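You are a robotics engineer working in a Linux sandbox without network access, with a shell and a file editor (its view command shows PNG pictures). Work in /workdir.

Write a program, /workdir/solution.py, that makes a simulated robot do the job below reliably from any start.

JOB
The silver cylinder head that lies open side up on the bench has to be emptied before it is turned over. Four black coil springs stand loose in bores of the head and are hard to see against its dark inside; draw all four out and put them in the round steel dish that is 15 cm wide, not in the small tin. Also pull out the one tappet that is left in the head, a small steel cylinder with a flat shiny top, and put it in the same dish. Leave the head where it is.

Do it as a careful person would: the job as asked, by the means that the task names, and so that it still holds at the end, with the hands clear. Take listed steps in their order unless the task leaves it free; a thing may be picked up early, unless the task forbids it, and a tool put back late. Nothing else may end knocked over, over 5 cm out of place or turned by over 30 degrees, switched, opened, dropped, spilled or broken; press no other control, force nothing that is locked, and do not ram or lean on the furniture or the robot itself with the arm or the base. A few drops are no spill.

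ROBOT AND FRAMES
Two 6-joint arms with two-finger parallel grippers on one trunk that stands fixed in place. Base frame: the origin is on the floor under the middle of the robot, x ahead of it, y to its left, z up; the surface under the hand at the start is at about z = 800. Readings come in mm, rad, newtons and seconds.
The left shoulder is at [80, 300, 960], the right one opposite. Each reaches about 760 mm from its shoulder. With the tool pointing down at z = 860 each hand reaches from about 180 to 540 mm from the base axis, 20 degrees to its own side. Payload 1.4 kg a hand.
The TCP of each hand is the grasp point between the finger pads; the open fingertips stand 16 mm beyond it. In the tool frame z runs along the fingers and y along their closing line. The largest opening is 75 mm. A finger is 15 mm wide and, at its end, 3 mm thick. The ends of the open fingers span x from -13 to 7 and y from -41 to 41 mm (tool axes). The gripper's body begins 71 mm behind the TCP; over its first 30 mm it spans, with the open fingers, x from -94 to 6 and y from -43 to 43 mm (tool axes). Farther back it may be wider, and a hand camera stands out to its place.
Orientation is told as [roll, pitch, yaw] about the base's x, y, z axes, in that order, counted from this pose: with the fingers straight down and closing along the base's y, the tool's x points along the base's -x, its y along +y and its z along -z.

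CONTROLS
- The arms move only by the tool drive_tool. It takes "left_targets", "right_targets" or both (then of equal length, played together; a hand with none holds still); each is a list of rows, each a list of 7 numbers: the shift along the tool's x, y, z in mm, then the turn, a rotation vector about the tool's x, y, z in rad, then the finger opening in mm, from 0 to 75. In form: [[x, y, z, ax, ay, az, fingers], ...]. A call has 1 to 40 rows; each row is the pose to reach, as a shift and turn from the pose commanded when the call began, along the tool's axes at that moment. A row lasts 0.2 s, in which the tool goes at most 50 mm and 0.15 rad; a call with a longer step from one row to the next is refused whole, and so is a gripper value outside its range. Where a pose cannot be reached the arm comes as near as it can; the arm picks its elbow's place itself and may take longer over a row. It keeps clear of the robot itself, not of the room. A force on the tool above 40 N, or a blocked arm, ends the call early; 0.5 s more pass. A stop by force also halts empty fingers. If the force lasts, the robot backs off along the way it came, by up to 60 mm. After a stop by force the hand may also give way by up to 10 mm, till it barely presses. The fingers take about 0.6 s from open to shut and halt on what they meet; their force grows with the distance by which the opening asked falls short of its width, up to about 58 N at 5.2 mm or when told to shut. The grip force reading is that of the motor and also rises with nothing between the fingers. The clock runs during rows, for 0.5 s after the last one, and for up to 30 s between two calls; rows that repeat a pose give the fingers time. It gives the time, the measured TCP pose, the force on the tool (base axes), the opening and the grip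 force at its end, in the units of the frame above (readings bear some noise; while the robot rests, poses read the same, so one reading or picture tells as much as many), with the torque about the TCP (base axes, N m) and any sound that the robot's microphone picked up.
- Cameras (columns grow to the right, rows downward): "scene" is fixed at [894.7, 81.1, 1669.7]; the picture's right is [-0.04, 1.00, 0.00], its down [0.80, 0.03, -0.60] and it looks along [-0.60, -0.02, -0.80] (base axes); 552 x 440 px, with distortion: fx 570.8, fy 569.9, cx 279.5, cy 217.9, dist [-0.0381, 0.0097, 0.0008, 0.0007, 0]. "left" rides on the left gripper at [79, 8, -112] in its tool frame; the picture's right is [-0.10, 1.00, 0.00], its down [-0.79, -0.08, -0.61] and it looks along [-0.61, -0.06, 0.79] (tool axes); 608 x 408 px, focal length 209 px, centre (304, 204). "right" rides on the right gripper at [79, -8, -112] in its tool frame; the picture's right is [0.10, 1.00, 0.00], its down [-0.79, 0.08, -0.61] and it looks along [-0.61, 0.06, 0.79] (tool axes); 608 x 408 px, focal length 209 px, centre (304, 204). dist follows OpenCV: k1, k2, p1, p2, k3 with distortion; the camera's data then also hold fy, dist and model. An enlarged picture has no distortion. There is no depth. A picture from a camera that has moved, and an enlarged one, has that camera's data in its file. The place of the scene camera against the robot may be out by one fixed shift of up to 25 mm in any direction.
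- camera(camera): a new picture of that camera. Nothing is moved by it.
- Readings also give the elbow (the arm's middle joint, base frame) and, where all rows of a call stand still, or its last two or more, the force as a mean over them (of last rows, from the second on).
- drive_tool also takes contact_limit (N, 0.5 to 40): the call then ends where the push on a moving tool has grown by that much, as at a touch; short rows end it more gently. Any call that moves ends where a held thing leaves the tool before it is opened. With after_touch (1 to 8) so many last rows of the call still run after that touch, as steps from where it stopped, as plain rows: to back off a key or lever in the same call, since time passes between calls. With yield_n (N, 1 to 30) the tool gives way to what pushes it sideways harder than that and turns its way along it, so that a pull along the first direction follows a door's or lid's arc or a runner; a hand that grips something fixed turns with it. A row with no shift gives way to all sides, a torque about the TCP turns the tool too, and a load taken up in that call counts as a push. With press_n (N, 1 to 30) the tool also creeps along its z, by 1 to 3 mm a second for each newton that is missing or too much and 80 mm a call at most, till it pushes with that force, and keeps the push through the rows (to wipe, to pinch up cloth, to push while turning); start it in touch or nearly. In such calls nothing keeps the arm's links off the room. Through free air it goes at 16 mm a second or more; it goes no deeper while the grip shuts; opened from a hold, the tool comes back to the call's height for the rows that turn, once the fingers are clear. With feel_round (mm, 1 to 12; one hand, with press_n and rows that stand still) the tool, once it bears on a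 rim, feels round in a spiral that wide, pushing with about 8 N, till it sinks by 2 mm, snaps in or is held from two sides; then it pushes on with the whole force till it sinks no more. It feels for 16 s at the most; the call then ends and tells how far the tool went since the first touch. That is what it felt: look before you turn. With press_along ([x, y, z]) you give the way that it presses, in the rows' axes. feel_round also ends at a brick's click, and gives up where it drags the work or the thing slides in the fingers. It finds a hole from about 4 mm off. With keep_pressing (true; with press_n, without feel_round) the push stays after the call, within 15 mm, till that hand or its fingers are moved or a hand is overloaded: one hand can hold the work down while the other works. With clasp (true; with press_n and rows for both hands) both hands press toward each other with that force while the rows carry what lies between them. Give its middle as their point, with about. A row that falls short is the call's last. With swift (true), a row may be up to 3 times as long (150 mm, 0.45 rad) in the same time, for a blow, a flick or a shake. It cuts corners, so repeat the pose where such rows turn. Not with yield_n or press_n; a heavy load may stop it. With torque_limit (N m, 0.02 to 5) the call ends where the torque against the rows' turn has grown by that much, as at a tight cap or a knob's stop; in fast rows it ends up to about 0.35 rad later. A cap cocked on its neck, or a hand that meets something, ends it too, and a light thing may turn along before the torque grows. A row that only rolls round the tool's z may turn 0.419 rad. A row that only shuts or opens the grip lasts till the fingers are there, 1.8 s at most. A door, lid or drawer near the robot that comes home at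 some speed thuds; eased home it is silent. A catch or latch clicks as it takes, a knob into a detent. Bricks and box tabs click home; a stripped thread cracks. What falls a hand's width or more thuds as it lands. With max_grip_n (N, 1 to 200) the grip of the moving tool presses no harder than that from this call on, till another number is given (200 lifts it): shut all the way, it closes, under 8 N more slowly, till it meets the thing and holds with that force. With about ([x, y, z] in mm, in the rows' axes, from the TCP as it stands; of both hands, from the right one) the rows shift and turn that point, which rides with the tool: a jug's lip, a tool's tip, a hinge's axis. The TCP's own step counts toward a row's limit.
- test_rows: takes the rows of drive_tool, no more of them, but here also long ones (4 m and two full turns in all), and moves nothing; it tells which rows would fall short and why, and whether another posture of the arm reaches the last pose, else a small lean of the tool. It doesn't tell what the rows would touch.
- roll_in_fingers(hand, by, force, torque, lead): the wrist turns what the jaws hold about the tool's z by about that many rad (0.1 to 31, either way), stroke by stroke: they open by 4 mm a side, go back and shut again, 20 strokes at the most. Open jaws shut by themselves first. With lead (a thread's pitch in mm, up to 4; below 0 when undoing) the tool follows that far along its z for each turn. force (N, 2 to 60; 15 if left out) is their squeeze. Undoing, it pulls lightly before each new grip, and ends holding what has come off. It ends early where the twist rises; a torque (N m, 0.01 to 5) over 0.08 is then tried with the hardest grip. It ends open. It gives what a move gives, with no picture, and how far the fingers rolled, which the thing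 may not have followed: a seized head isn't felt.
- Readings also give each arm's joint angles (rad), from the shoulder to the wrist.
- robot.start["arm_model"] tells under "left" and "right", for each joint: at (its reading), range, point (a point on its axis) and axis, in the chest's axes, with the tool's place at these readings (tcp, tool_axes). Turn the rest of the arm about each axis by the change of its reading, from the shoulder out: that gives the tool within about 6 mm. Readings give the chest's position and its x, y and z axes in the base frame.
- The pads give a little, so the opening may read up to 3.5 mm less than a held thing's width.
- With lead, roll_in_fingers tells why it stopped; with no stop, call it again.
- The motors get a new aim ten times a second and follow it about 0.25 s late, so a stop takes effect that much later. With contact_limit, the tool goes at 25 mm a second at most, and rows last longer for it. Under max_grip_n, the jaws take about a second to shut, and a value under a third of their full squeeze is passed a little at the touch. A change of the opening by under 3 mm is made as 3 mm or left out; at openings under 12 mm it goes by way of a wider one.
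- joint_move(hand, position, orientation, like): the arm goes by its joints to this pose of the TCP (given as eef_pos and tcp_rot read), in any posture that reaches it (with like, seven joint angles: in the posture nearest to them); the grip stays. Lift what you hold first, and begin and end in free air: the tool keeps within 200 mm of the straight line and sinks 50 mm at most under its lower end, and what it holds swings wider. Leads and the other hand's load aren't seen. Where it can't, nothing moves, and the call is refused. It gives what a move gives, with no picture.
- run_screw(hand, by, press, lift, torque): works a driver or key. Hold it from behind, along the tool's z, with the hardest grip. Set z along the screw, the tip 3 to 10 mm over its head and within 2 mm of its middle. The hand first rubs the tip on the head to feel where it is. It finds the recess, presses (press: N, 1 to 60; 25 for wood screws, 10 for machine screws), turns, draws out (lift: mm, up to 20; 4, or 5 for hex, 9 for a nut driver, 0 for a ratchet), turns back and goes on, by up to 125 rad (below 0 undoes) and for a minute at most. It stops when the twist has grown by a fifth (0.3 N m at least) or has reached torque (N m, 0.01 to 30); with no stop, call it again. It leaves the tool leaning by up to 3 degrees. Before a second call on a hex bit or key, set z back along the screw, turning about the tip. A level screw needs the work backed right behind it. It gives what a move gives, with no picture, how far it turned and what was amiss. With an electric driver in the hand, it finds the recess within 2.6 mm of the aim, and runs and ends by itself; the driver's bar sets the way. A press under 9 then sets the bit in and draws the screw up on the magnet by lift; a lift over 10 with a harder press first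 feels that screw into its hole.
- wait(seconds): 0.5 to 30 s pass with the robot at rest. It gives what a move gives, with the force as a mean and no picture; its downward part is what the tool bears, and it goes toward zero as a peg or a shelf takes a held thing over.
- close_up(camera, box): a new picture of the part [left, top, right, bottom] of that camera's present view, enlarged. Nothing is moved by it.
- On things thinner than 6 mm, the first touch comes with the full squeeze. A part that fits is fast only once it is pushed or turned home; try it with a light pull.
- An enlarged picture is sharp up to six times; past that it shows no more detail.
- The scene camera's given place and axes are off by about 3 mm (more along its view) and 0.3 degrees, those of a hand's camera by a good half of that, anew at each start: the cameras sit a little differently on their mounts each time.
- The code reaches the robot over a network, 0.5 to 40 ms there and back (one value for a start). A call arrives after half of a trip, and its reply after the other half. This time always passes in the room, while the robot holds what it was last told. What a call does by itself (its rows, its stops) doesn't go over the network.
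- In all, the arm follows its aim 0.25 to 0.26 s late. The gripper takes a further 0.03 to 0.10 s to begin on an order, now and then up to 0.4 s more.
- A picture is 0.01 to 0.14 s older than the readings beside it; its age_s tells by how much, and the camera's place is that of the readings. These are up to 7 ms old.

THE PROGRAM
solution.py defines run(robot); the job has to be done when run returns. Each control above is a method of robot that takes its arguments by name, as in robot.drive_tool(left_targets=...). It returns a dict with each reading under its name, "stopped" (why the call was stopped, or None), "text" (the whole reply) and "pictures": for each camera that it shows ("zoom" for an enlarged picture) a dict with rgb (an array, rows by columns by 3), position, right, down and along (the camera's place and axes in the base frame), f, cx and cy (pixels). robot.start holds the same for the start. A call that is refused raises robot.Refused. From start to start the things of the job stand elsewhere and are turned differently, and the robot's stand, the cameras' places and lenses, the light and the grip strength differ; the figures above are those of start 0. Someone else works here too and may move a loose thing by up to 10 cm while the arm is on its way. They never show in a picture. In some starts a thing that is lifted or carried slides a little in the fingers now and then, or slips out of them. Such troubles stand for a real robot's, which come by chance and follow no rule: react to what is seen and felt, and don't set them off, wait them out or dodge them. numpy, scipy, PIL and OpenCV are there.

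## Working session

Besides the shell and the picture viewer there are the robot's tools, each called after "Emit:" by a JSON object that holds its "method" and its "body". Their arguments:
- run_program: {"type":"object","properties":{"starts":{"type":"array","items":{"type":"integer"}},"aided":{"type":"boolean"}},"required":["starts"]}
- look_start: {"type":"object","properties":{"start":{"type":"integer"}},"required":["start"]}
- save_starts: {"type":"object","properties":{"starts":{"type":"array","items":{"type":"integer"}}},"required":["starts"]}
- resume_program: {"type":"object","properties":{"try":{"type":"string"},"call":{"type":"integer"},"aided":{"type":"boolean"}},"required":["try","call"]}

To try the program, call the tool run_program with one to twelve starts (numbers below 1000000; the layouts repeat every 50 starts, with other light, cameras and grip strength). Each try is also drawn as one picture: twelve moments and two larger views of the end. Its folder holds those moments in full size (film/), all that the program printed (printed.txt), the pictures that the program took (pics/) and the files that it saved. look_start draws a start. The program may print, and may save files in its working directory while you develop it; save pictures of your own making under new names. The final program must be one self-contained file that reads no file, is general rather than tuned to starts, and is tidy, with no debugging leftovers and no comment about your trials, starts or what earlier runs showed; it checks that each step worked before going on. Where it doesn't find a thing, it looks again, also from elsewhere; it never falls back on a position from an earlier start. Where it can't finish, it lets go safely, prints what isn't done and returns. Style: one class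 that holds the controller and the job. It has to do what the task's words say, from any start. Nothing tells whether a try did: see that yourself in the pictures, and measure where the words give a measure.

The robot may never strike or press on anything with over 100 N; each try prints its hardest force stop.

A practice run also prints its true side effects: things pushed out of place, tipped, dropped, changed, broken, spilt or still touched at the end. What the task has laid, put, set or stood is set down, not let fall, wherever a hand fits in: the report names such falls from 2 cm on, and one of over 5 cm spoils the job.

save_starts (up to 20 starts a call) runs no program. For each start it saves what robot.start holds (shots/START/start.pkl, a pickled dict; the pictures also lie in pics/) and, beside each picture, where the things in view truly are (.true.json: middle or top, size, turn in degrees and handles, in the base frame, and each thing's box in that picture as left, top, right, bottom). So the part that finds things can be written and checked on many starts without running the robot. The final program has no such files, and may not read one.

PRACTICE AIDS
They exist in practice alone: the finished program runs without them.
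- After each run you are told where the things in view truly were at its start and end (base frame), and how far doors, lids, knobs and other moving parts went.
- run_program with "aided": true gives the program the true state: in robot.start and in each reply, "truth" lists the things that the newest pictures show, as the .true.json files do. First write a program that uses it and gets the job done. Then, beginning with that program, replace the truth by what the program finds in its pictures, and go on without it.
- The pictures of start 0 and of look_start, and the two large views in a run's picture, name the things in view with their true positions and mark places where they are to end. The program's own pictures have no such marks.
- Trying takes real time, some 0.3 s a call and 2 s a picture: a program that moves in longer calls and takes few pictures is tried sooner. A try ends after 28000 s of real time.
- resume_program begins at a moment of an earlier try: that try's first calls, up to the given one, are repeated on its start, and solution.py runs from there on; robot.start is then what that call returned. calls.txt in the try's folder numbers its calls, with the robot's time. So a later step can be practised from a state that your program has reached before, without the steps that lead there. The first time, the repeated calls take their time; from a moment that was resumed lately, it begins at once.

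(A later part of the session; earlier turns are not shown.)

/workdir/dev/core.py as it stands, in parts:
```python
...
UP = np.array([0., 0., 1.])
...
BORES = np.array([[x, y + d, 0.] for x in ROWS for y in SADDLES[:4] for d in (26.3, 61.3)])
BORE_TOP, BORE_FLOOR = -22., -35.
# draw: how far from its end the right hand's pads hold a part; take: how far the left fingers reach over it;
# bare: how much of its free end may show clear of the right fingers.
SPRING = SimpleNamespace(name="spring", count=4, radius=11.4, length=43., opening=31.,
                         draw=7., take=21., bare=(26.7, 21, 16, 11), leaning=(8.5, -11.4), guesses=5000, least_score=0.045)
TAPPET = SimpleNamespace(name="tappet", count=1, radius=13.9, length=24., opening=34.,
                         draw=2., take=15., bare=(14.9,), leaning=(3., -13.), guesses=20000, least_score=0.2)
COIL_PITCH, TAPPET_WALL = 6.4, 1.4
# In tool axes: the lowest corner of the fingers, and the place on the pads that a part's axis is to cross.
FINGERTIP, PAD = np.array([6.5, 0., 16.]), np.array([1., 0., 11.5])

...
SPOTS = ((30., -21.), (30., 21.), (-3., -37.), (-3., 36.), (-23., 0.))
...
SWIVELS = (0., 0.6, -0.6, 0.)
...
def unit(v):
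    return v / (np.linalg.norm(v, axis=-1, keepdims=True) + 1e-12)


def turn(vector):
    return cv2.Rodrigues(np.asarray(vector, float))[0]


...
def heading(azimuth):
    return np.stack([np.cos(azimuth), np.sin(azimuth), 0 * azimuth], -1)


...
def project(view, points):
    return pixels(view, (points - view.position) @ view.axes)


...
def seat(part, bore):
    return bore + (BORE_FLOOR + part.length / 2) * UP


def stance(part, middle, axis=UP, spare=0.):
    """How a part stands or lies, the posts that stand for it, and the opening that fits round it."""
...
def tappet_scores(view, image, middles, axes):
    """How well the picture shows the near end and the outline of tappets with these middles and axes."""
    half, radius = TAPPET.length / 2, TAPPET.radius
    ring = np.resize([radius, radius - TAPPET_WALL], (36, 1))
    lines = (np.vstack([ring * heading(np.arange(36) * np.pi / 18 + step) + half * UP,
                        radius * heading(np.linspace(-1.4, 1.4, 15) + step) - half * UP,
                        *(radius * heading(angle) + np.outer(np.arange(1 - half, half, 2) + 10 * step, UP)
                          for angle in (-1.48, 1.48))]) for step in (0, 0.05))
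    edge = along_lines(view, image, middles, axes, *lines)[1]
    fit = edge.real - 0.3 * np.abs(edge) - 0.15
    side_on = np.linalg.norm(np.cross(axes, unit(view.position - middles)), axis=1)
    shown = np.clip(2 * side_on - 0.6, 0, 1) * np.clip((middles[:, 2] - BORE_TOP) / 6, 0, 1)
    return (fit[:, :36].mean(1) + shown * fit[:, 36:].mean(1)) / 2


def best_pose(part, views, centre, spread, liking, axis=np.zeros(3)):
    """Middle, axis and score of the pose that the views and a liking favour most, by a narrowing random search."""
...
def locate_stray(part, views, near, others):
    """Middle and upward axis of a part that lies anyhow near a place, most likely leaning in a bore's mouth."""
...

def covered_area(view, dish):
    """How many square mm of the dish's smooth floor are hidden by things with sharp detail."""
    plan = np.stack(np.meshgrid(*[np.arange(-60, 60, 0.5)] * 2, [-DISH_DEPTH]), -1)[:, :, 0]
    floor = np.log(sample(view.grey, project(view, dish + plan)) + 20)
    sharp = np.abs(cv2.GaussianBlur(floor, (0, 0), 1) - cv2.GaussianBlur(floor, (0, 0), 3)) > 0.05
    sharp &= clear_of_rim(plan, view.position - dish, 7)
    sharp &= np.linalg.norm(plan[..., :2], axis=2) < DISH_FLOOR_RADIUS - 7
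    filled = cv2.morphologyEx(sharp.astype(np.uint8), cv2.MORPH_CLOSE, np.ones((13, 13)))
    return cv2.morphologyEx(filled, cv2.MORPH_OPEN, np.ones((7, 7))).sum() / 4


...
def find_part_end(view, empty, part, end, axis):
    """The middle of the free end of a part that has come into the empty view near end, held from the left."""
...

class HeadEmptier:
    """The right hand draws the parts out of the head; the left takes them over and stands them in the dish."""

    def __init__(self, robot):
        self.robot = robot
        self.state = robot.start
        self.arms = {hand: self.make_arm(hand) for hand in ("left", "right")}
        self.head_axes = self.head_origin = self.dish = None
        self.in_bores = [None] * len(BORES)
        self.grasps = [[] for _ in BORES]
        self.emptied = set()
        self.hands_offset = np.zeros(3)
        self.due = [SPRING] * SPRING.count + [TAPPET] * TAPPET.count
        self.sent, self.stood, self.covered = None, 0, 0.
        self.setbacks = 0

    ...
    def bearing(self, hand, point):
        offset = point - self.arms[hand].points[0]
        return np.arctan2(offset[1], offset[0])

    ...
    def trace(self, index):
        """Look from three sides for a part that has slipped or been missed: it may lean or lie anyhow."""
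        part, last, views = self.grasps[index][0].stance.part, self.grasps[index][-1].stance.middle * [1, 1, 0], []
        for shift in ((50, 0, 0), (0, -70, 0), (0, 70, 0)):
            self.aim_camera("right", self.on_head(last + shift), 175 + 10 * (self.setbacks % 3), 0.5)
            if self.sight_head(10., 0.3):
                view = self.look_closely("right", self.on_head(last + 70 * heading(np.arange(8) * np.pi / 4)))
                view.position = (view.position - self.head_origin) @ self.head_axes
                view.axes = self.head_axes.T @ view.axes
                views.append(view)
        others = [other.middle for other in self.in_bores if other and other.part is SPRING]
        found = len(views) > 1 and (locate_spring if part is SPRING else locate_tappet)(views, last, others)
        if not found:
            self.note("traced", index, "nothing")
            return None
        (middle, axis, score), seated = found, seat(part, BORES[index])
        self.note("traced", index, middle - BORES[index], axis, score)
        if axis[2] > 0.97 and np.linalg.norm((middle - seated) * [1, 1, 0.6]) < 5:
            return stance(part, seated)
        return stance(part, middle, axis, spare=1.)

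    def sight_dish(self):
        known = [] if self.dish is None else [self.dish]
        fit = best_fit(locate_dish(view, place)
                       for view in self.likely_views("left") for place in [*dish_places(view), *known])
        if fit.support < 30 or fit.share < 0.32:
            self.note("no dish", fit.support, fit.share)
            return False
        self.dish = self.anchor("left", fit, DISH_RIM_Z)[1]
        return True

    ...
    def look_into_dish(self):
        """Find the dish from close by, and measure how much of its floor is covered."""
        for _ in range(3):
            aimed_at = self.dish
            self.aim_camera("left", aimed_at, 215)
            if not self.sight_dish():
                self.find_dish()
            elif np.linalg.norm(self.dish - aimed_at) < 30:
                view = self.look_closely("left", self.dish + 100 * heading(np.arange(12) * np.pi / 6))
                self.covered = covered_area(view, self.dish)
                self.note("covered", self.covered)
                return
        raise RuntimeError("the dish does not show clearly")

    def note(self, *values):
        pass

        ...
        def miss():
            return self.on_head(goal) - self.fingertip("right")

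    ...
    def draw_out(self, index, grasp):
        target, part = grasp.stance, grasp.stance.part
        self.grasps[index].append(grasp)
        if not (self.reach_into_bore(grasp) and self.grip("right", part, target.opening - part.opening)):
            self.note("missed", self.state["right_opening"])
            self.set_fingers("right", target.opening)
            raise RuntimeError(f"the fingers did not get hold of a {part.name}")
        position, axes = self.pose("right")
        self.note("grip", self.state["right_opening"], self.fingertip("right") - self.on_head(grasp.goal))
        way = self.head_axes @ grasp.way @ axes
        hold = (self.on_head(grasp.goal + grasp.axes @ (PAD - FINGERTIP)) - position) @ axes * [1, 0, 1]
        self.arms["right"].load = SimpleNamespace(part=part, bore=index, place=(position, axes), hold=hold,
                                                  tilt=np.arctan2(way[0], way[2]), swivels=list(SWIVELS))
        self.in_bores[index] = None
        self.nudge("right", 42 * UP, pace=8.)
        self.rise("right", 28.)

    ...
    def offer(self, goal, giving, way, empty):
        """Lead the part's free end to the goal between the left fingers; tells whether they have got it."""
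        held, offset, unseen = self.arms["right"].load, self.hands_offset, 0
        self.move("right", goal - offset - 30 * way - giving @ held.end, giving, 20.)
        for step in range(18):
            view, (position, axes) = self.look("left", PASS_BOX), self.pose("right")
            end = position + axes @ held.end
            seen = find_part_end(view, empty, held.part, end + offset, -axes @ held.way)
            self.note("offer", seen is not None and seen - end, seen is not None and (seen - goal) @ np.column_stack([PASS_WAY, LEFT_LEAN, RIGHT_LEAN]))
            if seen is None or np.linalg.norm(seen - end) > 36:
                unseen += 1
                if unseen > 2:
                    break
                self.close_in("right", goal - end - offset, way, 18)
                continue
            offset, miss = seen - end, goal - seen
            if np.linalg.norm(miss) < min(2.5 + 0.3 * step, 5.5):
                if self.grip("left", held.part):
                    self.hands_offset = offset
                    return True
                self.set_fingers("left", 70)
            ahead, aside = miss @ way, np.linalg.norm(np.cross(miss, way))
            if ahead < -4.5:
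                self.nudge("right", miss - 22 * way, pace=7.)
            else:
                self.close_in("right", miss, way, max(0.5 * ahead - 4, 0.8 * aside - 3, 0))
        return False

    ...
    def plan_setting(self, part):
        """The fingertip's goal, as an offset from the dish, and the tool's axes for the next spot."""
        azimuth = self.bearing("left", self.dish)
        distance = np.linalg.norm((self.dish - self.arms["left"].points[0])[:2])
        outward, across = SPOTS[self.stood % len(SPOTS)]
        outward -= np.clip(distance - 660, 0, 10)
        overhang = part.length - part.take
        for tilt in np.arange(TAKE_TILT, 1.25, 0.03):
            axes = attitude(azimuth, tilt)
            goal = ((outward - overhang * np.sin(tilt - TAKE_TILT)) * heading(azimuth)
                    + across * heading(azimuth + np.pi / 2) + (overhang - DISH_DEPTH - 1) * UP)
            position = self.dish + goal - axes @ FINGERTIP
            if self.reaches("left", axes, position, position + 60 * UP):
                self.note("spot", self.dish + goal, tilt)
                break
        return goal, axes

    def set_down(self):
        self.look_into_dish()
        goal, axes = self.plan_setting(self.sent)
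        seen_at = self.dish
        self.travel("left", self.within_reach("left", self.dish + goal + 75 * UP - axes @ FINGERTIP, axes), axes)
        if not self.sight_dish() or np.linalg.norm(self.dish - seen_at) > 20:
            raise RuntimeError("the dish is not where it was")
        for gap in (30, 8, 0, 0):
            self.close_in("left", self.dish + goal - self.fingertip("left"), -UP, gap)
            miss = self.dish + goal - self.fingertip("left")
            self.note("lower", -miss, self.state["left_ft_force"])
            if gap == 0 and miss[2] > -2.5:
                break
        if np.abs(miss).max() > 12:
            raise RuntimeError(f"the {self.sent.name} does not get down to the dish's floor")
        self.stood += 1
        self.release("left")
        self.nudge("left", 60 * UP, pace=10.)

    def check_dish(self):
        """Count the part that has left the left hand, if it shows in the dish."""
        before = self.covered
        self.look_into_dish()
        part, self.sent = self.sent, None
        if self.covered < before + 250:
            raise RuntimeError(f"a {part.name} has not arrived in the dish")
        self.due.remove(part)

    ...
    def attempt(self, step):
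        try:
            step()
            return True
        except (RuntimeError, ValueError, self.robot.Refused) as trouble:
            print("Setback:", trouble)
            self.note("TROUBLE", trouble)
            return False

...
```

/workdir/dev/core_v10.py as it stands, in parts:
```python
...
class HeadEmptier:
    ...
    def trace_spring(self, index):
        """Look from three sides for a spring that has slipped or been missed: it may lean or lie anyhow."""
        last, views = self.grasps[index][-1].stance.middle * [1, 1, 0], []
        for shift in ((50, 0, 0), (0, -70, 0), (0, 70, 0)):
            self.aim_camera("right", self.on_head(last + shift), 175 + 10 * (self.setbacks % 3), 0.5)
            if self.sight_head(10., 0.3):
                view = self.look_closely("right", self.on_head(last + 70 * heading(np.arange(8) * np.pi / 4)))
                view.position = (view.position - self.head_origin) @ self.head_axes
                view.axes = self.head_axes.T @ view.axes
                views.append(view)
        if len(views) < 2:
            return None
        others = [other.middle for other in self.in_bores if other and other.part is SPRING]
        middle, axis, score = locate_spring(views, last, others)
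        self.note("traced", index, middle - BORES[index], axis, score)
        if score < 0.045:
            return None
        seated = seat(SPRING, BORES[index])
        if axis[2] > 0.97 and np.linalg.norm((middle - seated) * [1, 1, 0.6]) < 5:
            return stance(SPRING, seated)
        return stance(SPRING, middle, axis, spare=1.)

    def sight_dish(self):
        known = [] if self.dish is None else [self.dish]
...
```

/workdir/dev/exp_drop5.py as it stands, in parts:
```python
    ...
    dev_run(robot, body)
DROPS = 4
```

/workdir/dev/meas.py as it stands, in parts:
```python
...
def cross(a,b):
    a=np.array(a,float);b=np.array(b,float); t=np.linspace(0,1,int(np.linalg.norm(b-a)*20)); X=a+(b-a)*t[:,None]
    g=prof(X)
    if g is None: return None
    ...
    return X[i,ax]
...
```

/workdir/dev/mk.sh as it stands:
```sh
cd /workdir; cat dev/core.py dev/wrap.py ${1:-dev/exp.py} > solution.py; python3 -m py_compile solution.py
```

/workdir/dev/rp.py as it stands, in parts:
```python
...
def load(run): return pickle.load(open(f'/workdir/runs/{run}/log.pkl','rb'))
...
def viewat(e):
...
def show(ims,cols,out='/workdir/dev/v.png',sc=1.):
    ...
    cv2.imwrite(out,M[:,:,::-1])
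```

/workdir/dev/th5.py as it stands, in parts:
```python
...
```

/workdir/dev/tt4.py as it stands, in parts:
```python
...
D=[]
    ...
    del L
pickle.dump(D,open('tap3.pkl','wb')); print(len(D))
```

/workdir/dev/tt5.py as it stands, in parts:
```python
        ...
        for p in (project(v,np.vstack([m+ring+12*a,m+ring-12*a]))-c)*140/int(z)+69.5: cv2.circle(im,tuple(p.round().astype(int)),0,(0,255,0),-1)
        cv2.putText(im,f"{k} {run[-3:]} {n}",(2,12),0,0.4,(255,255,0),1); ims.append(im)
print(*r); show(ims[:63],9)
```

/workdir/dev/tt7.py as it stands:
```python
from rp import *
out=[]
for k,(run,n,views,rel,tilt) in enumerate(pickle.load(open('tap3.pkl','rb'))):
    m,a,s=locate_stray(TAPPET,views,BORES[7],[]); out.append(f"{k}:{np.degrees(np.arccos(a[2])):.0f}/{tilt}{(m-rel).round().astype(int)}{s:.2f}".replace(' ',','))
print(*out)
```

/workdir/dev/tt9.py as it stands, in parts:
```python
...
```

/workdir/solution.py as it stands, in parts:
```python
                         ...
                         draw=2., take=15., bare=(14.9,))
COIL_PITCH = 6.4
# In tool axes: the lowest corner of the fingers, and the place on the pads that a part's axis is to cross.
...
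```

```bash
cd /workdir/dev; python3 - <<'EOF'
s=open('core.py').read()
old=s[s.index("    half, radius = TAPPET.length / 2, TAPPET.radius\n"):s.index("    lines = (np.vstack([ring *")]
new='''    half, radius = TAPPET.length / 2, TAPPET.radius - 0.5
    ring = radius + np.resize([0.4, -0.9], (36, 1))
'''
s=s.replace(old,new).replace("COIL_PITCH, TAPPET_WALL = 6.4, 1.4","COIL_PITCH = 6.4")
open('core.py','w').write(s)
EOF
python3 th5.py blur 0.3 & (python3 tt7.py; python3 tt9.py); wait
```

```text
0:44/43[0,0,0]0.15 1:22/155[,1,-1,,0]0.20 2:27/25[,1,-1,,0]0.19 3:38/37[,2,-1,,0]0.10 4:31/31[,1,-1,,0]0.16 5:39/42[2,0,0]0.23 6:54/54[,2,,0,-1]0.20 7:48/47[2,0,0]0.17 8:41/41[,1,,0,-1]0.17 9:49/139[-3,17,-9]0.09 10:2/180[,1,,0,-1]0.22
1[-1  0  0]0.19 2[ 0 -1  0]0.19 2[0 0 0]0.19 1[0 0 0]0.18 2[ 0  0 -1]0.19 2[ 0 -1 -1]0.19 4[0 0 1]0.19 2[-1 -1  0]0.20 
neg 0.14 neg 0.11 neg 0.13 blur 0.3 mean [2.08 2.61 0.28] sd [2.84 2.13 0.01] min [-7.61  1.    0.25] max [6.92 7.32 0.3 ] scatter new/old [0.97 1.59]
```

```bash
cd /workdir/dev; python3 - <<'EOF'
s=open('core.py').read()
old=s[s.index('# draw: how far'):s.index('COIL_PITCH =')]
new='''# draw: how far from its end the right hand's pads hold a part; take: how far the left fingers reach over it;
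# bare: how much of its free end may show clear of the right fingers;
# leaning: how far aside and how high its middle is when it leans in a bore's mouth;
# guesses, least_score: how thoroughly it is sought when astray, and from which score on it counts as seen.
SPRING = SimpleNamespace(name="spring", count=4, radius=11.4, length=43., opening=31., draw=7., take=21.,
                         bare=(26.7, 21, 16, 11), leaning=(8.5, -11.4), guesses=6000, least_score=0.045)
TAPPET = SimpleNamespace(name="tappet", count=1, radius=13.9, length=24., opening=34., draw=2., take=15.,
                         bare=(14.9,), leaning=(3., -13.), guesses=36000, least_score=0.095)
'''
s=s.replace(old,new)
old=s[s.index("        others = [other.middle for other in self.in_bores"):s.index("    def sight_dish(self")]
new='''        if len(views) < 2:
            return None
        others = [other.middle for other in self.in_bores if other and other.part is SPRING]
        middle, axis, score = locate_stray(part, views, last, others)
        self.note("traced", index, middle - BORES[index], axis, score)
        if score < part.least_score:
            return None
        for seated in seat(part, BORES):
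            if axis[2] > 0.97 and np.linalg.norm((middle - seated) * [1, 1, 0.6]) < 5:
                return stance(part, seated)
        return stance(part, middle, axis, spare=1.)

'''
s=s.replace(old,new)
s=s.replace('''

class HeadEmptier:''','''

def find_tappet_end(view, end, axis):
    """The same for a tappet that may be held at any angle, by its edges alone."""
    half = TAPPET.length / 2
    middle, found, score = best_pose(TAPPET, [view], end + half * axis, [12] * 3, lambda *pose: 0, -axis)
    return middle - half * found * np.sign(found @ axis) if score > 0.17 else None


class HeadEmptier:''')
s=s.replace('''            seen = find_part_end(view, empty, held.part, end + offset, -axes @ held.way)
''','''            if held.part is TAPPET and held.strayed:
                seen = find_tappet_end(view, end + offset, -axes @ held.way)
            else:
                seen = find_part_end(view, empty, held.part, end + offset, -axes @ held.way)
''')
s=s.replace('''        self.arms["right"].load = SimpleNamespace(part=part, bore=index, place=(position, axes), hold=hold,
                                                  tilt=np.arctan2(way[0], way[2]), swivels=list(SWIVELS))
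''','''        self.arms["right"].load = SimpleNamespace(
            part=part, bore=index, place=(position, axes), hold=hold, tilt=np.arctan2(way[0], way[2]),
            swivels=list(SWIVELS), strayed=target.axis is not UP)
''')
# the dish
s=s.replace('''def covered_area(view, dish):
    """How many square mm of the dish's smooth floor are hidden by things with sharp detail."""''','''def covered_points(view, dish):
    """The points of the dish's smooth floor, one to a square mm, that are hidden by things with sharp detail."""''')
s=s.replace('''    return cv2.morphologyEx(filled, cv2.MORPH_OPEN, np.ones((7, 7))).sum() / 4
''','''    return plan[::2, ::2][cv2.morphologyEx(filled, cv2.MORPH_OPEN, np.ones((7, 7)))[::2, ::2] > 0]


def free_spot(part, usual, covered):
    """The usual spot or, if a part now stands there, the one nearby where part and fingers have the most room."""
    def cost(spot):
        in_the_way = (np.abs(covered - spot + [4, 0]) < [part.radius + 4, part.radius + 3]).all(1).sum()
        return max(in_the_way - 60, 0) + np.linalg.norm(spot - usual)

    others = [spot for spot in np.array(list(product(range(-24, 37, 3), range(-36, 37, 3)))) if spot @ spot < 37 ** 2]
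    return min([np.array(usual), *others], key=cost)
''')
s=s.replace('''                self.covered = covered_area(view, self.dish)
                self.note("covered", self.covered)''','''                self.covered = covered_points(view, self.dish)
                self.note("covered", len(self.covered))''')
s=s.replace("self.sent, self.stood, self.covered = None, 0, 0.","self.sent, self.stood, self.covered = None, 0, np.zeros((0, 3))")
s=s.replace('''        outward, across = SPOTS[self.stood % len(SPOTS)]
''','''        outward, across = free_spot(part, SPOTS[self.stood % len(SPOTS)], self.covered @ turn(azimuth * UP)[:, :2])
''')
s=s.replace('''        before = self.covered
''','''        before = len(self.covered)
''').replace("if self.covered < before + 250:","if len(self.covered) < before + 250:")
s=s.replace('''            if gap == 0 and miss[2] > -2.5:
                break
''','''            if gap == 0 and miss[2] > -2.5 or miss[2] < -gap - 20:
                break
''')
open('core.py','w').write(s)
EOF
python3 tt7.py; cat > fs.py <<'EOF'
from rp import *
import glob
for f in sum([sorted(glob.glob(f'/workdir/runs/{p}_*')) for p in sys.argv[1:]],[]):
    run=f.split('/')[-1]; L=load(run); N=open(f+'/notes.txt').read().split('\n'); out=[]
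    ns=[int(l.split()[0]) for l in N if ' spot ' in l]; k=0
    for e in L:
        if e['n'] in ns and 'job' in e and e['call']=='close_up':
            j,v=viewat(e); part=SPRING if j.arms['left'].load is None or j.arms['left'].load.part.name=='spring' else TAPPET
            k=min(k,4); part=TAPPET if k==4 else SPRING
            c=covered_points(v,j.dish)@turn(j.bearing('left',j.dish)*UP)[:,:2]; u=np.array(SPOTS[k]); s=free_spot(part,u,c)
            out.append(str((np.abs(c-u+[4,0])<[part.radius+4,part.radius+3]).all(1).sum())+('' if (s==u).all() else f'->{s}')); k+=1
    print(run[:3]+run[9:],*out,end='; ',flush=True)
EOF
python3 fs.py 019 021 023 026 028 034
```

```text
019105; 019108; 019109; 019110; 019111; 019112; 021116 0 0 0 0 0; 021121 0 0 0 0 0; 021123 0 0 0 0 0; 021156 0 0 0 0 0; 023119 0 0 0 0 0; 023122 0 0 0 0 0; 023124 0 0 0 0 0; 023158 0 0 0 0 0; 026159 0 0 0 0 0; 026160 0 0 0 0 0; 026175 0 0 0 0 0; 026176 0 0 0 0 0; 026177 0 0 0 0 0; 026179 0 0 0 0 0; 02831 0 0 0 12 0; 034218 0 0 0 0 0; 034219 0 0 0 0 0; 034220 0 0 0 0 0; 034222 0 0 0 0 0; 034226 0 0 0 0 0; 034228 0 0 0 0 331->[-24  24] 0; 034231 0 0 0 0 0; 034233 0 0 0 0; Traceback (most recent call last):
  File "/workdir/dev/tt7.py", line 4, in <module>
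    m,a,s=locate_stray(TAPPET,views,BORES[7],[]); out.append(f"{k}:{np.degrees(np.arccos(a[2])):.0f}/{tilt}{(m-rel).round().astype(int)}{s:.2f}".replace(' ',','))
          ~~~~~~~~~~~~^^^^^^^^^^^^^^^^^^^^^^^^^^
  File "/workdir/dev/core.py", line 453, in locate_stray
    middle, axis, score = best_pose(part, views, near + (part.length / 2 - 28.5) * UP, [18, 17, 8], liking)
                          ~~~~~~~~~^^^^^^^^^^^^^^^^^^^^^^^^^^^^^^^^^^^^^^^^^^^^^^^^^^^^^^^^^^^^^^^^^^^^^^^^
  File "/workdir/dev/core.py", line 438, in best_pose
    score = np.mean([scores(view, blurred(image, blur), middles, axes) for view, image in zip(views, maps)], 0)
                     ~~~~~~^^^^^^^^^^^^^^^^^^^^^^^^^^^^^^^^^^^^^^^^^^^
  File "/workdir/dev/core.py", line 424, in tappet_scores
    edge = along_lines(view, image, middles, axes, *lines)[1]
           ~~~~~~~~~~~^^^^^^^^^^^^^^^^^^^^^^^^^^^^^^^^^^^^
  File "/workdir/dev/core.py", line 402, in along_lines
    seen = sample(image, at)
  File "/workdir/dev/core.py", line 132, in sample
    values = cv2.remap(image, flat, None, cv2.INTER_LINEAR, borderValue=border)
cv2.error: OpenCV(4.12.0) /io/opencv/modules/imgproc/src/imgwarp.cpp:1713: error: (-215:Assertion failed) dst.cols < SHRT_MAX && dst.rows < SHRT_MAX && src.cols < SHRT_MAX && src.rows < SHRT_MAX in function 'remap'
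```

```bash
cd /workdir/dev; sed -i 's/guesses=36000/guesses=30000/; s/except (RuntimeError, ValueError, self.robot.Refused)/except (RuntimeError, ValueError, cv2.error, self.robot.Refused)/' core.py; python3 tt7.py; sed -i 's/^DROPS = 4/DROPS = 1/; s/\[.MOST_SETBACKS.\] = 9/["MOST_SETBACKS"] = 6/' exp_drop5.py; cd ..; bash dev/mk.sh dev/exp_drop5.py; cat > dev/dt.sh <<'EOF'
cd /workdir; for f in runs/$1_*; do echo == $f; grep -E "traced|TRUTH| grasp |missed| take | grip |offer|TROUBLE|TEXT heard: t" $f/notes.txt | sed -E 's/ t=[0-9.]+//; s/TROUBLE the left hand could.*/NOTAKE/; s/TROUBLE the fingers.*/NOHOLD/;s/TROUBLE test drop/DROP/; s/ +/ /g; s/(grasp [0-9] [-0-9.]+ [0-9.]+) .*\]/\1/; s/offer \[[^]]*\] /o/' | sed -n '/DROP/,$p' | awk '/ o(\[|ffer)/{n++; if(n>5) next} !/ o(\[|ffer)/{n=0} {print}' | tr '\n' ';' | sed 's/NOHOLD;/NOHOLD\n/g;s/NOTAKE;/NOTAKE\n/g' | cut -c1-520; echo; done
EOF
```

```text
0:44/43[,0,,0,-1]0.15 1:22/155[,1,-1,,0]0.20 2:27/25[,1,-1,,0]0.19 3:38/37[,1,-1,,1]0.10 4:32/31[,1,-1,,0]0.16 5:39/42[,1,-1,,1]0.23 6:53/54[2,0,0]0.19 7:48/47[2,0,0]0.17 8:41/41[,1,,0,-1]0.17 9:49/139[-4,14,-8]0.11 10:2/180[,1,,0,-1]0.22
```

Emit:
{"method": "run_program", "body": {"starts": [300,303,306,312,318,320,326,333], "aided": true}}

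```text
start 300: the program ran to its end; ended at 303 s after 184 calls; force stops 0; side effects: none; picture: runs/036_start300/film.png
truly, at the start (base frame, mm): valve spring middle [533.0, -146.0, 916.0], turned -90.0 degrees; spring dish top [497.0, 301.0, 814.0], turned 178.0 degrees; valve spring middle [533.0, -92.0, 916.0], turned -90.0 degrees; valve spring middle [533.0, -58.0, 916.0], turned -90.0 degrees; valve spring middle [533.0, -6.0, 916.0], turned -90.0 degrees; number one tappet middle [532.0, 29.0, 907.0], turned -90.0 degrees; spring dish middle [497.0, 301.0, 821.0], turned 178.0 degrees; twin-cam cylinder head middle [538.0, -120.0, 880.0], turned -90.0 degrees
truly, at the end (base frame, mm): valve spring middle [533.0, -146.0, 916.0], turned -90.0 degrees; spring dish top [497.0, 301.0, 814.0], turned 178.0 degrees; valve spring middle [533.0, -92.0, 916.0], turned -90.0 degrees; valve spring middle [533.0, -58.0, 916.0], turned -90.0 degrees; valve spring middle [526.0, 281.0, 835.0], turned -161.0 degrees; number one tappet middle [529.0, 324.0, 826.0], turned -132.0 degrees; spring dish middle [497.0, 301.0, 821.0], turned 178.0 degrees; twin-cam cylinder head middle [538.0, -120.0, 880.0], turned -90.0 degrees
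truly, parts that move: flywheel turns from 0 (shut) to 360 (open) degrees: -0 at the start, -0 to -0 on the way, -0 at the end
Setback: test drop
Done: all five parts are in the dish.

start 303: the program ran to its end; ended at 414 s after 257 calls; force stops 0; side effects: none; picture: runs/036_start303/film.png
truly, at the start (base frame, mm): valve spring middle [533.0, -196.0, 916.0], turned -90.0 degrees; spring dish top [497.0, 199.0, 814.0], turned -34.0 degrees; valve spring middle [533.0, -142.0, 916.0], turned -90.0 degrees; valve spring middle [533.0, -108.0, 916.0], turned -90.0 degrees; valve spring middle [533.0, -56.0, 916.0], turned -90.0 degrees; number one tappet middle [532.0, -21.0, 907.0], turned -90.0 degrees; spring dish middle [497.0, 199.0, 821.0], turned -34.0 degrees; twin-cam cylinder head middle [538.0, -170.0, 880.0], turned -90.0 degrees
truly, at the end (base frame, mm): valve spring middle [533.0, -196.0, 916.0], turned -90.0 degrees; spring dish top [497.0, 199.0, 814.0], turned -34.0 degrees; valve spring middle [533.0, -142.0, 916.0], turned -90.0 degrees; valve spring middle [533.0, -108.0, 916.0], turned -90.0 degrees; valve spring middle [526.0, 173.0, 835.0], turned -163.0 degrees; number one tappet middle [528.0, 214.0, 826.0], turned 137.0 degrees; spring dish middle [497.0, 199.0, 821.0], turned -34.0 degrees; twin-cam cylinder head middle [538.0, -170.0, 880.0], turned -90.0 degrees
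truly, parts that move: flywheel turns from 0 (shut) to 360 (open) degrees: -0 at the start, -0 to -0 on the way, -0 at the end
Setback: test drop
Setback: a tappet slipped out of the right hand
Setback: a tappet slipped out of the right hand
Done: all five parts are in the dish.

start 306: the program ran to its end; ended at 305 s after 181 calls; force stops 0; side effects: none; picture: runs/036_start306/film.png
truly, at the start (base frame, mm): valve spring middle [583.0, -146.0, 916.0], turned -90.0 degrees; spring dish top [702.0, 303.0, 814.0], turned -22.0 degrees; valve spring middle [583.0, -92.0, 916.0], turned -90.0 degrees; valve spring middle [583.0, -58.0, 916.0], turned -90.0 degrees; valve spring middle [583.0, -6.0, 916.0], turned -90.0 degrees; number one tappet middle [582.0, 29.0, 907.0], turned -90.0 degrees; twin-cam cylinder head middle [588.0, -120.0, 880.0], turned -90.0 degrees; spring dish middle [702.0, 303.0, 821.0], turned -22.0 degrees
truly, at the end (base frame, mm): valve spring middle [583.0, -146.0, 916.0], turned -90.0 degrees; spring dish top [702.0, 303.0, 814.0], turned -22.0 degrees; valve spring middle [583.0, -92.0, 916.0], turned -90.0 degrees; valve spring middle [583.0, -58.0, 916.0], turned -90.0 degrees; valve spring middle [742.0, 281.0, 835.0], turned -158.0 degrees; number one tappet middle [740.0, 326.0, 826.0], turned -126.0 degrees; twin-cam cylinder head middle [588.0, -120.0, 880.0], turned -90.0 degrees; spring dish middle [702.0, 303.0, 821.0], turned -22.0 degrees
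truly, parts that move: flywheel turns from 0 (shut) to 360 (open) degrees: -0 at the start, -0 to -0 on the way, -0 at the end
Setback: test drop
Done: all five parts are in the dish.

start 312: the program ran to its end; ended at 311 s after 188 calls; force stops 0; side effects: none; picture: runs/036_start312/film.png
truly, at the start (base frame, mm): valve spring middle [483.0, -196.0, 916.0], turned -90.0 degrees; spring dish top [561.0, 285.0, 814.0], turned -121.0 degrees; valve spring middle [483.0, -142.0, 916.0], turned -90.0 degrees; valve spring middle [483.0, -108.0, 916.0], turned -90.0 degrees; valve spring middle [483.0, -56.0, 916.0], turned -90.0 degrees; number one tappet middle [482.0, -21.0, 907.0], turned -90.0 degrees; spring dish middle [561.0, 285.0, 821.0], turned -121.0 degrees; twin-cam cylinder head middle [488.0, -170.0, 880.0], turned -90.0 degrees; cotton rag middle [751.0, 557.0, 817.0], its own corners [[822.0, 660.0, 801.0], [843.0, 517.0, 801.0], [763.0, 592.0, 847.0], [615.0, 662.0, 801.0]], 23% lying open
truly, at the end (base frame, mm): valve spring middle [483.0, -196.0, 916.0], turned -90.0 degrees; spring dish top [561.0, 285.0, 814.0], turned -121.0 degrees; valve spring middle [483.0, -142.0, 916.0], turned -90.0 degrees; valve spring middle [483.0, -108.0, 916.0], turned -90.0 degrees; valve spring middle [588.0, 264.0, 835.0], turned -149.0 degrees; number one tappet middle [588.0, 307.0, 826.0], turned -149.0 degrees; twin-cam cylinder head middle [488.0, -170.0, 880.0], turned -90.0 degrees; spring dish middle [561.0, 285.0, 821.0], turned -121.0 degrees; stripped engine middle [858.0, -428.0, 1102.0], turned -115.0 degrees
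truly, parts that move: flywheel turns from 0 (shut) to 360 (open) degrees: -0 at the start, -0 to -0 on the way, -0 at the end
Setback: test drop
Done: all five parts are in the dish.

start 318: the program ran to its end; ended at 635 s after 417 calls; force stops 0; side effects: none; picture: runs/036_start318/film.png
truly, at the start (base frame, mm): valve spring middle [583.0, -196.0, 916.0], turned -90.0 degrees; spring dish top [705.0, 200.0, 814.0], turned 60.0 degrees; valve spring middle [583.0, -142.0, 916.0], turned -90.0 degrees; valve spring middle [583.0, -108.0, 916.0], turned -90.0 degrees; valve spring middle [583.0, -56.0, 916.0], turned -90.0 degrees; number one tappet middle [582.0, -21.0, 907.0], turned -90.0 degrees; twin-cam cylinder head middle [588.0, -170.0, 880.0], turned -90.0 degrees; spring dish middle [705.0, 200.0, 821.0], turned 60.0 degrees
truly, at the end (base frame, mm): valve spring middle [583.0, -196.0, 916.0], turned -90.0 degrees; spring dish top [705.0, 200.0, 814.0], turned 60.0 degrees; valve spring middle [583.0, -142.0, 916.0], turned -90.0 degrees; valve spring middle [583.0, -108.0, 916.0], turned -90.0 degrees; valve spring middle [737.0, 175.0, 835.0], turned -171.0 degrees; number one tappet middle [582.0, -21.0, 920.0], turned -16.0 degrees; twin-cam cylinder head middle [588.0, -170.0, 880.0], turned -90.0 degrees; spring dish middle [705.0, 200.0, 821.0], turned 60.0 degrees
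Setback: test drop
Setback: the left hand could not take the tappet over
Setback: the left hand could not take the tappet over
Setback: the left hand could not take the tappet over
Setback: the left hand could not take the tappet over
Setback: the left hand could not take the tappet over
Not done. Not seen in the dish: tappet.

start 320: the program ran to its end; ended at 311 s after 186 calls; force stops 0; side effects: none; picture: runs/036_start320/film.png
truly, at the start (base frame, mm): valve spring middle [583.0, -246.0, 916.0], turned -90.0 degrees; spring dish top [671.0, 249.0, 814.0], turned -142.0 degrees; valve spring middle [583.0, -192.0, 916.0], turned -90.0 degrees; valve spring middle [583.0, -158.0, 916.0], turned -90.0 degrees; valve spring middle [583.0, -106.0, 916.0], turned -90.0 degrees; number one tappet middle [582.0, -71.0, 907.0], turned -90.0 degrees; twin-cam cylinder head middle [588.0, -220.0, 880.0], turned -90.0 degrees; spring dish middle [671.0, 249.0, 821.0], turned -142.0 degrees
truly, at the end (base frame, mm): valve spring middle [583.0, -246.0, 916.0], turned -90.0 degrees; spring dish top [671.0, 249.0, 814.0], turned -142.0 degrees; valve spring middle [583.0, -192.0, 916.0], turned -90.0 degrees; valve spring middle [583.0, -158.0, 916.0], turned -90.0 degrees; valve spring middle [704.0, 225.0, 835.0], turned -168.0 degrees; number one tappet middle [700.0, 268.0, 826.0], turned -139.0 degrees; twin-cam cylinder head middle [588.0, -220.0, 880.0], turned -90.0 degrees; spring dish middle [671.0, 249.0, 821.0], turned -142.0 degrees
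Setback: test drop
Setback: a tappet slipped out of the left hand
Done: all five parts are in the dish.

start 326: the program ran to its end; ended at 582 s after 402 calls; force stops 0; side effects: none; picture: runs/036_start326/film.png
truly, at the start (base frame, mm): valve spring middle [533.0, -196.0, 916.0], turned -90.0 degrees; spring dish top [514.0, 210.0, 814.0], turned -57.0 degrees; valve spring middle [533.0, -142.0, 916.0], turned -90.0 degrees; valve spring middle [533.0, -108.0, 916.0], turned -90.0 degrees; valve spring middle [533.0, -56.0, 916.0], turned -90.0 degrees; number one tappet middle [532.0, -21.0, 907.0], turned -90.0 degrees; spring dish middle [514.0, 210.0, 821.0], turned -57.0 degrees; twin-cam cylinder head middle [538.0, -170.0, 880.0], turned -90.0 degrees
truly, at the end (base frame, mm): valve spring middle [533.0, -196.0, 916.0], turned -90.0 degrees; spring dish top [514.0, 210.0, 814.0], turned -57.0 degrees; valve spring middle [533.0, -142.0, 916.0], turned -90.0 degrees; valve spring middle [533.0, -108.0, 916.0], turned -90.0 degrees; valve spring middle [540.0, 184.0, 835.0], turned -175.0 degrees; number one tappet middle [533.0, -19.0, 918.0], turned -174.0 degrees; spring dish middle [514.0, 210.0, 821.0], turned -57.0 degrees; twin-cam cylinder head middle [538.0, -170.0, 880.0], turned -90.0 degrees
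truly, parts that move: flywheel turns from 0 (shut) to 360 (open) degrees: -0 at the start, -0 to -0 on the way, -0 at the end
Setback: test drop
Setback: a tappet slipped out of the right hand
Setback: the left hand could not take the tappet over
Setback: the left hand could not take the tappet over
Setback: the left hand could not take the tappet over
Setback: the left hand could not take the tappet over
Not done. Not seen in the dish: tappet.

start 333: the program ran to its end; ended at 635 s after 424 calls; force stops 0; side effects: none; picture: runs/036_start333/film.png
truly, at the start (base frame, mm): valve spring middle [533.0, -196.0, 916.0], turned -90.0 degrees; spring dish top [636.0, 295.0, 814.0], turned -132.0 degrees; valve spring middle [533.0, -142.0, 916.0], turned -90.0 degrees; valve spring middle [533.0, -108.0, 916.0], turned -90.0 degrees; valve spring middle [533.0, -56.0, 916.0], turned -90.0 degrees; number one tappet middle [532.0, -21.0, 907.0], turned -90.0 degrees; twin-cam cylinder head middle [538.0, -170.0, 880.0], turned -90.0 degrees; spring dish middle [636.0, 295.0, 821.0], turned -132.0 degrees
truly, at the end (base frame, mm): valve spring middle [533.0, -196.0, 916.0], turned -90.0 degrees; spring dish top [636.0, 295.0, 814.0], turned -132.0 degrees; valve spring middle [533.0, -142.0, 916.0], turned -90.0 degrees; valve spring middle [533.0, -108.0, 916.0], turned -90.0 degrees; valve spring middle [669.0, 274.0, 835.0], turned -158.0 degrees; number one tappet middle [532.0, -21.0, 919.0], turned -54.0 degrees; twin-cam cylinder head middle [538.0, -170.0, 880.0], turned -90.0 degrees; spring dish middle [636.0, 295.0, 821.0], turned -132.0 degrees
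truly, parts that move: flywheel turns from 0 (shut) to 360 (open) degrees: -0 at the start, -0 to -0 on the way, -0 at the end
Setback: test drop
Setback: the left hand could not take the tappet over
Setback: the left hand could not take the tappet over
Setback: the left hand could not take the tappet over
Setback: the left hand could not take the tappet over
Setback: the left hand could not take the tappet over
Not done. Not seen in the dish: tappet.
```

```bash
cd /workdir; bash dev/dt.sh 036 | cut -c1-440
```

```text
== runs/036_start300
104 DROP;125 traced 7 [ 3.1 1.1 -13.1] [0.8 0.36 0.48] 0.23;125 TRUTH [([2, 1, -12], 61)];125 grasp 7 -1.81 0.80 1.78;142 grip 26.90 [-0.61 0.68 -0.53];151 o[-24.8 -20.7 -1.6];154 o[-8.6 -8.8 0.3];157 o[-0.94 -1.99 0.44];158 take 27.10 26.60;

== runs/036_start303
108 DROP;129 traced 7 [ -1.4 1.2 -12.9] [-0.59 0.55 0.59] 0.17;129 TRUTH [([-2, 2, -13], 54)];129 grasp 7 -3.09 0.35 -0.95;146 grip 26.50 [0.55 1.04 1.65];148 TROUBLE a tappet slipped out of the right hand;165 traced 7 [ 1.8 0.4 -12.5] [ 0.94 -0.06 0.35] 0.27;165 TRUTH [([0, 1, -11], 72)];165 grasp 7 -0.89 0.60 1.57;181 grip 26.80 [2.5 0.7 2.7];184 TROUBLE a tappet slipped out of the right hand;201 traced 7 [ 0.4 -0.8 -22.8] [-0. 0.04 1

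== runs/036_start306
104 DROP;123 traced 7 [ 3.1 2.4 -13.2] [0.49 0.41 0.77] 0.11;123 TRUTH [([1, 2, -13], 47)];123 grasp 7 -0.42 0.90 1.58;140 grip 26.90 [-1.7 2.2 -5.2];149 o[-24. -17.5 -4.8];152 o[-7.5 -8.8 -1.4];155 o[-0.93 -1.15 -0.15];156 take 26.90 26.90;

== runs/036_start312
102 DROP;124 traced 7 [ -3.5 -2.9 -11.2] [-0.02 -0.02 1. ] 0.25;124 TRUTH [([-6, -3, -9], 0)];124 grasp 7 2.39 0.45 0.42;141 grip 26.80 [ 0.45 0.33 -1.3 ];150 o[-27.4 -24.2 -3.9];153 o[-11.1 -6. 1. ];156 o[-1.7 -2.9 -1.7];159 o[-1.3 4.4 0.7];162 o[2.3 0. 2.4];163 take 26.60 26.80;

== runs/036_start318
105 DROP;124 traced 7 [ 4.1 -12. -25.4] [0.69 0.15 0.71] 0.06;124 TRUTH [([1, 4, -12], 39)];129 grasp 7 1.52 0.75 0.75;147 grip 26.40 [ 1. -0.14 0.12];156 o[-44.2 -5.1 -4.1];159 o[-8.6 -2.8 9.9];162 o[-2.6 -4.6 11. ];165 o[-6.3 9.2 -1.1];168 o[-6.7 8.3 -2.2];173 NOTAKE
183 offer False False;186 offer False False;189 offer False False;191 NOTAKE
200 o[-45.3 -4.1 2.1];203 o[-2.7 -6.8 2.5];206 o[-0.4 -6.5 -2.6];209 o[-3.5 2.7 0.4];212 o[-2.1 1.7 2.9];272 NOTAKE
281 o[-39. -15. 6.7];284 o[-16.2 0.1 3.7];287 o[ 1. 1.8 -9.5];290 o[ 1.2 5.2 -8.1];293 o[ 1.7 11. 2.2];343 NOTAKE
369 traced 7 [ 2.1 0.1 -11.4] [0.49 0.87 0. ] 0.22;369 TRUTH [([0, 0, -10], 91)];369 grasp 7 0.39 0.85 -0.73;384 grip 26.40 [-0.07 -0.34 0.61];393 o[-24. -19.4 -2.9];396 offer False False;399 offer False False;402 offer False False;404 NOTAKE

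== runs/036_start320
105 DROP;124 traced 7 [ 2.8 1. -12.7] [0.77 0.35 0.54] 0.23;124 TRUTH [([2, 2, -12], 58)];124 grasp 7 -1.35 0.80 1.74;139 grip 26.80 [-0.12 -0.23 -1.59];148 o[-24. -15.2 4.8];151 o[-7.7 -7.3 -0.5];155 o[-1.4 2.9 -0.8];158 o[ 0.8 -5.1 4.2];161 o[ 0.2 -1.9 -2.6];162 take 27.00 26.80;175 TROUBLE a tappet slipped out of the left hand;

== runs/036_start326
105 DROP;126 traced 7 [ 2.4 0.8 -13.5] [0.33 0.13 0.94] 0.18;126 TRUTH [([2, 1, -13], 22)];126 grasp 7 2.00 0.65 0.98;142 grip 26.70 [-0.21 0.23 -0.97];144 TROUBLE a tappet slipped out of the right hand;161 traced 7 [ -1.9 -1.4 -13.8] [-0.73 -0.1 0.67] 0.02;161 TRUTH [([-1, 2, -13], 58)];166 grasp 7 1.64 0.65 0.65;182 grip 26.70 [1.5 1.6 3.9];191 o[-42.9 -11.4 -3.3];194 o[-13.8 -4.5 0.1];197 o[-2.3 5.8 0.4];200 o[2.2 9.4 3. ];203 o[3.4 
217 offer False False;220 offer False False;223 offer False False;225 NOTAKE
234 o[-47.3 -8.4 -2.5];237 o[ -6.7 -12.8 -0.4];240 o[-0.9 -4.9 2.6];243 o[-0.35 0.6 0.55];248 o[-0.6 3.6 -4.8];314 NOTAKE
323 o[-43.4 -11.4 -4.4];326 o[-14.1 -2.2 0.9];329 o[ 1.83 -0.64 -0.88];334 o[0.92 1.52 1.23];339 o[1.34 1.33 0.84];389 NOTAKE

== runs/036_start333
100 DROP;119 traced 7 [ 0. 9.7 -22.6] [ 0.78 -0.09 0.62] 0.06;119 TRUTH [([1, 2, -13], 42)];124 grasp 7 1.64 0.65 0.65;139 grip 26.60 [ 0.79 0.66 -0.7 ];148 o[-44.3 -8.6 -5.2];151 o[-11.8 -4.2 9.9];154 o[-4.5 0.3 9. ];157 o[ -0.3 3.3 -14.7];160 o[ -4.3 33.8 -15.1];168 NOTAKE
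177 offer False False;180 offer False False;183 offer False False;185 NOTAKE
194 o[-42.3 -11.1 -2.6];197 o[-11.5 -2.8 -3.2];200 o[ 0.5 -4.8 3.8];203 o[ 0.6 -0.39 0.03];208 o[ 1. 1.1 -3.2];278 NOTAKE
287 o[-42.4 -10.7 5.3];290 o[-12.2 -6.1 2.3];293 o[ 2.9 0.7 -14.6];296 o[4.9 3.7 1.9];299 o[-19.2 -16.1 9.8];347 NOTAKE
373 traced 7 [ -0.3 -0.7 -10.8] [0.43 0.86 0.26] 0.19;373 TRUTH [([-1, 0, -11], 76)];373 grasp 7 -0.69 0.75 -1.10;388 grip 26.30 [ 1.94 -0.18 1.05];397 o[-20.7 -21.1 -0.3];400 o[-7.9 -4.8 -1.3];403 offer False False;406 offer False False;409 offer False False;411 NOTAKE
```

```bash
cd /workdir/dev; python3 tt4.py 035 036; cat > tt10.py <<'EOF'
from rp import *
D=pickle.load(open('tap3.pkl','rb')); ims=[]; r=[]
for k,(run,n,views,rel,tilt) in enumerate(D):
    m,a,s=locate_stray(TAPPET,views,BORES[7],[]); ok=np.linalg.norm(m-rel)<4.5 and abs(np.degrees(np.arccos(a[2]))-min(tilt,180-tilt))<10
    if ok and s>0.12: r.append(f'{k}:{s:.2f}'); continue
    m2,a2,s2=best_pose(TAPPET,views,rel+[1,0,0],[1.5]*3,lambda m,a:0); a2=a2*np.sign(a2[2])
    r.append(f"\n{k} {run} {n} found {ok} {s:.2f} narrow {s2:.2f} {np.degrees(np.arccos(a2[2])):.0f}/{tilt} {m2-rel} {rel-BORES[7]}\n"); m,a=m2,a2
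    for v in views:
        c=project(v,rel); z=v.f/np.linalg.norm(v.position-rel)*56; im=cv2.resize(cv2.getRectSubPix(v.rgb,(int(z),int(z)),tuple(map(float,c))),(200,200)); im=np.clip(255*(im/255.)**0.6,0,255).astype(np.uint8)
        u=unit(np.cross(a,[.3,.5,.1])); ring=13.9*heading(np.arange(30)*np.pi/15)@[u,np.cross(a,u),a]
        for p in (project(v,np.vstack([m+ring+12*a,m+ring-12*a]))-c)*200/int(z)+99.5: cv2.circle(im,tuple(p.round().astype(int)),1,(0,255,0),-1)
        cv2.putText(im,f"{k} {run[-3:]} {n}",(2,12),0,0.4,(255,255,0),1); ims.append(im)
print(*r); show(ims[:24],6)
EOF
python3 tt10.py
```

```text
24
0:0.15 1:0.20 2:0.19 
3 035_start268 160 found True 0.10 narrow 0.10 39/37 [ 1.6 -1.  -0.2] [  0.    4.2 -13. ]
 4:0.16 5:0.23 6:0.19 7:0.17 8:0.17 
9 035_start283 200 found False 0.11 narrow 0.14 41/139 [ 0.8 -0.2  0. ] [  1.  -32.8 -14. ]
 10:0.22 11:0.23 12:0.17 13:0.27 14:0.20 
15 036_start306 123 found True 0.11 narrow 0.11 40/47 [ 1.5 -0.1  0.2] [  1.    2.2 -13. ]
 16:0.25 
17 036_start318 124 found False 0.06 narrow 0.11 41/39 [ 0.9 -1.  -1. ] [  1.    4.2 -12. ]
 18:0.22 19:0.23 20:0.18 
21 036_start326 161 found True 0.11 narrow 0.11 60/58 [ 1.1 -0.7  0. ] [ -1.    2.2 -13. ]
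 
22 036_start333 119 found False 0.06 narrow 0.12 42/42 [ 0.9 -0.9 -0.5] [  1.    2.2 -13. ]
 23:0.19
```

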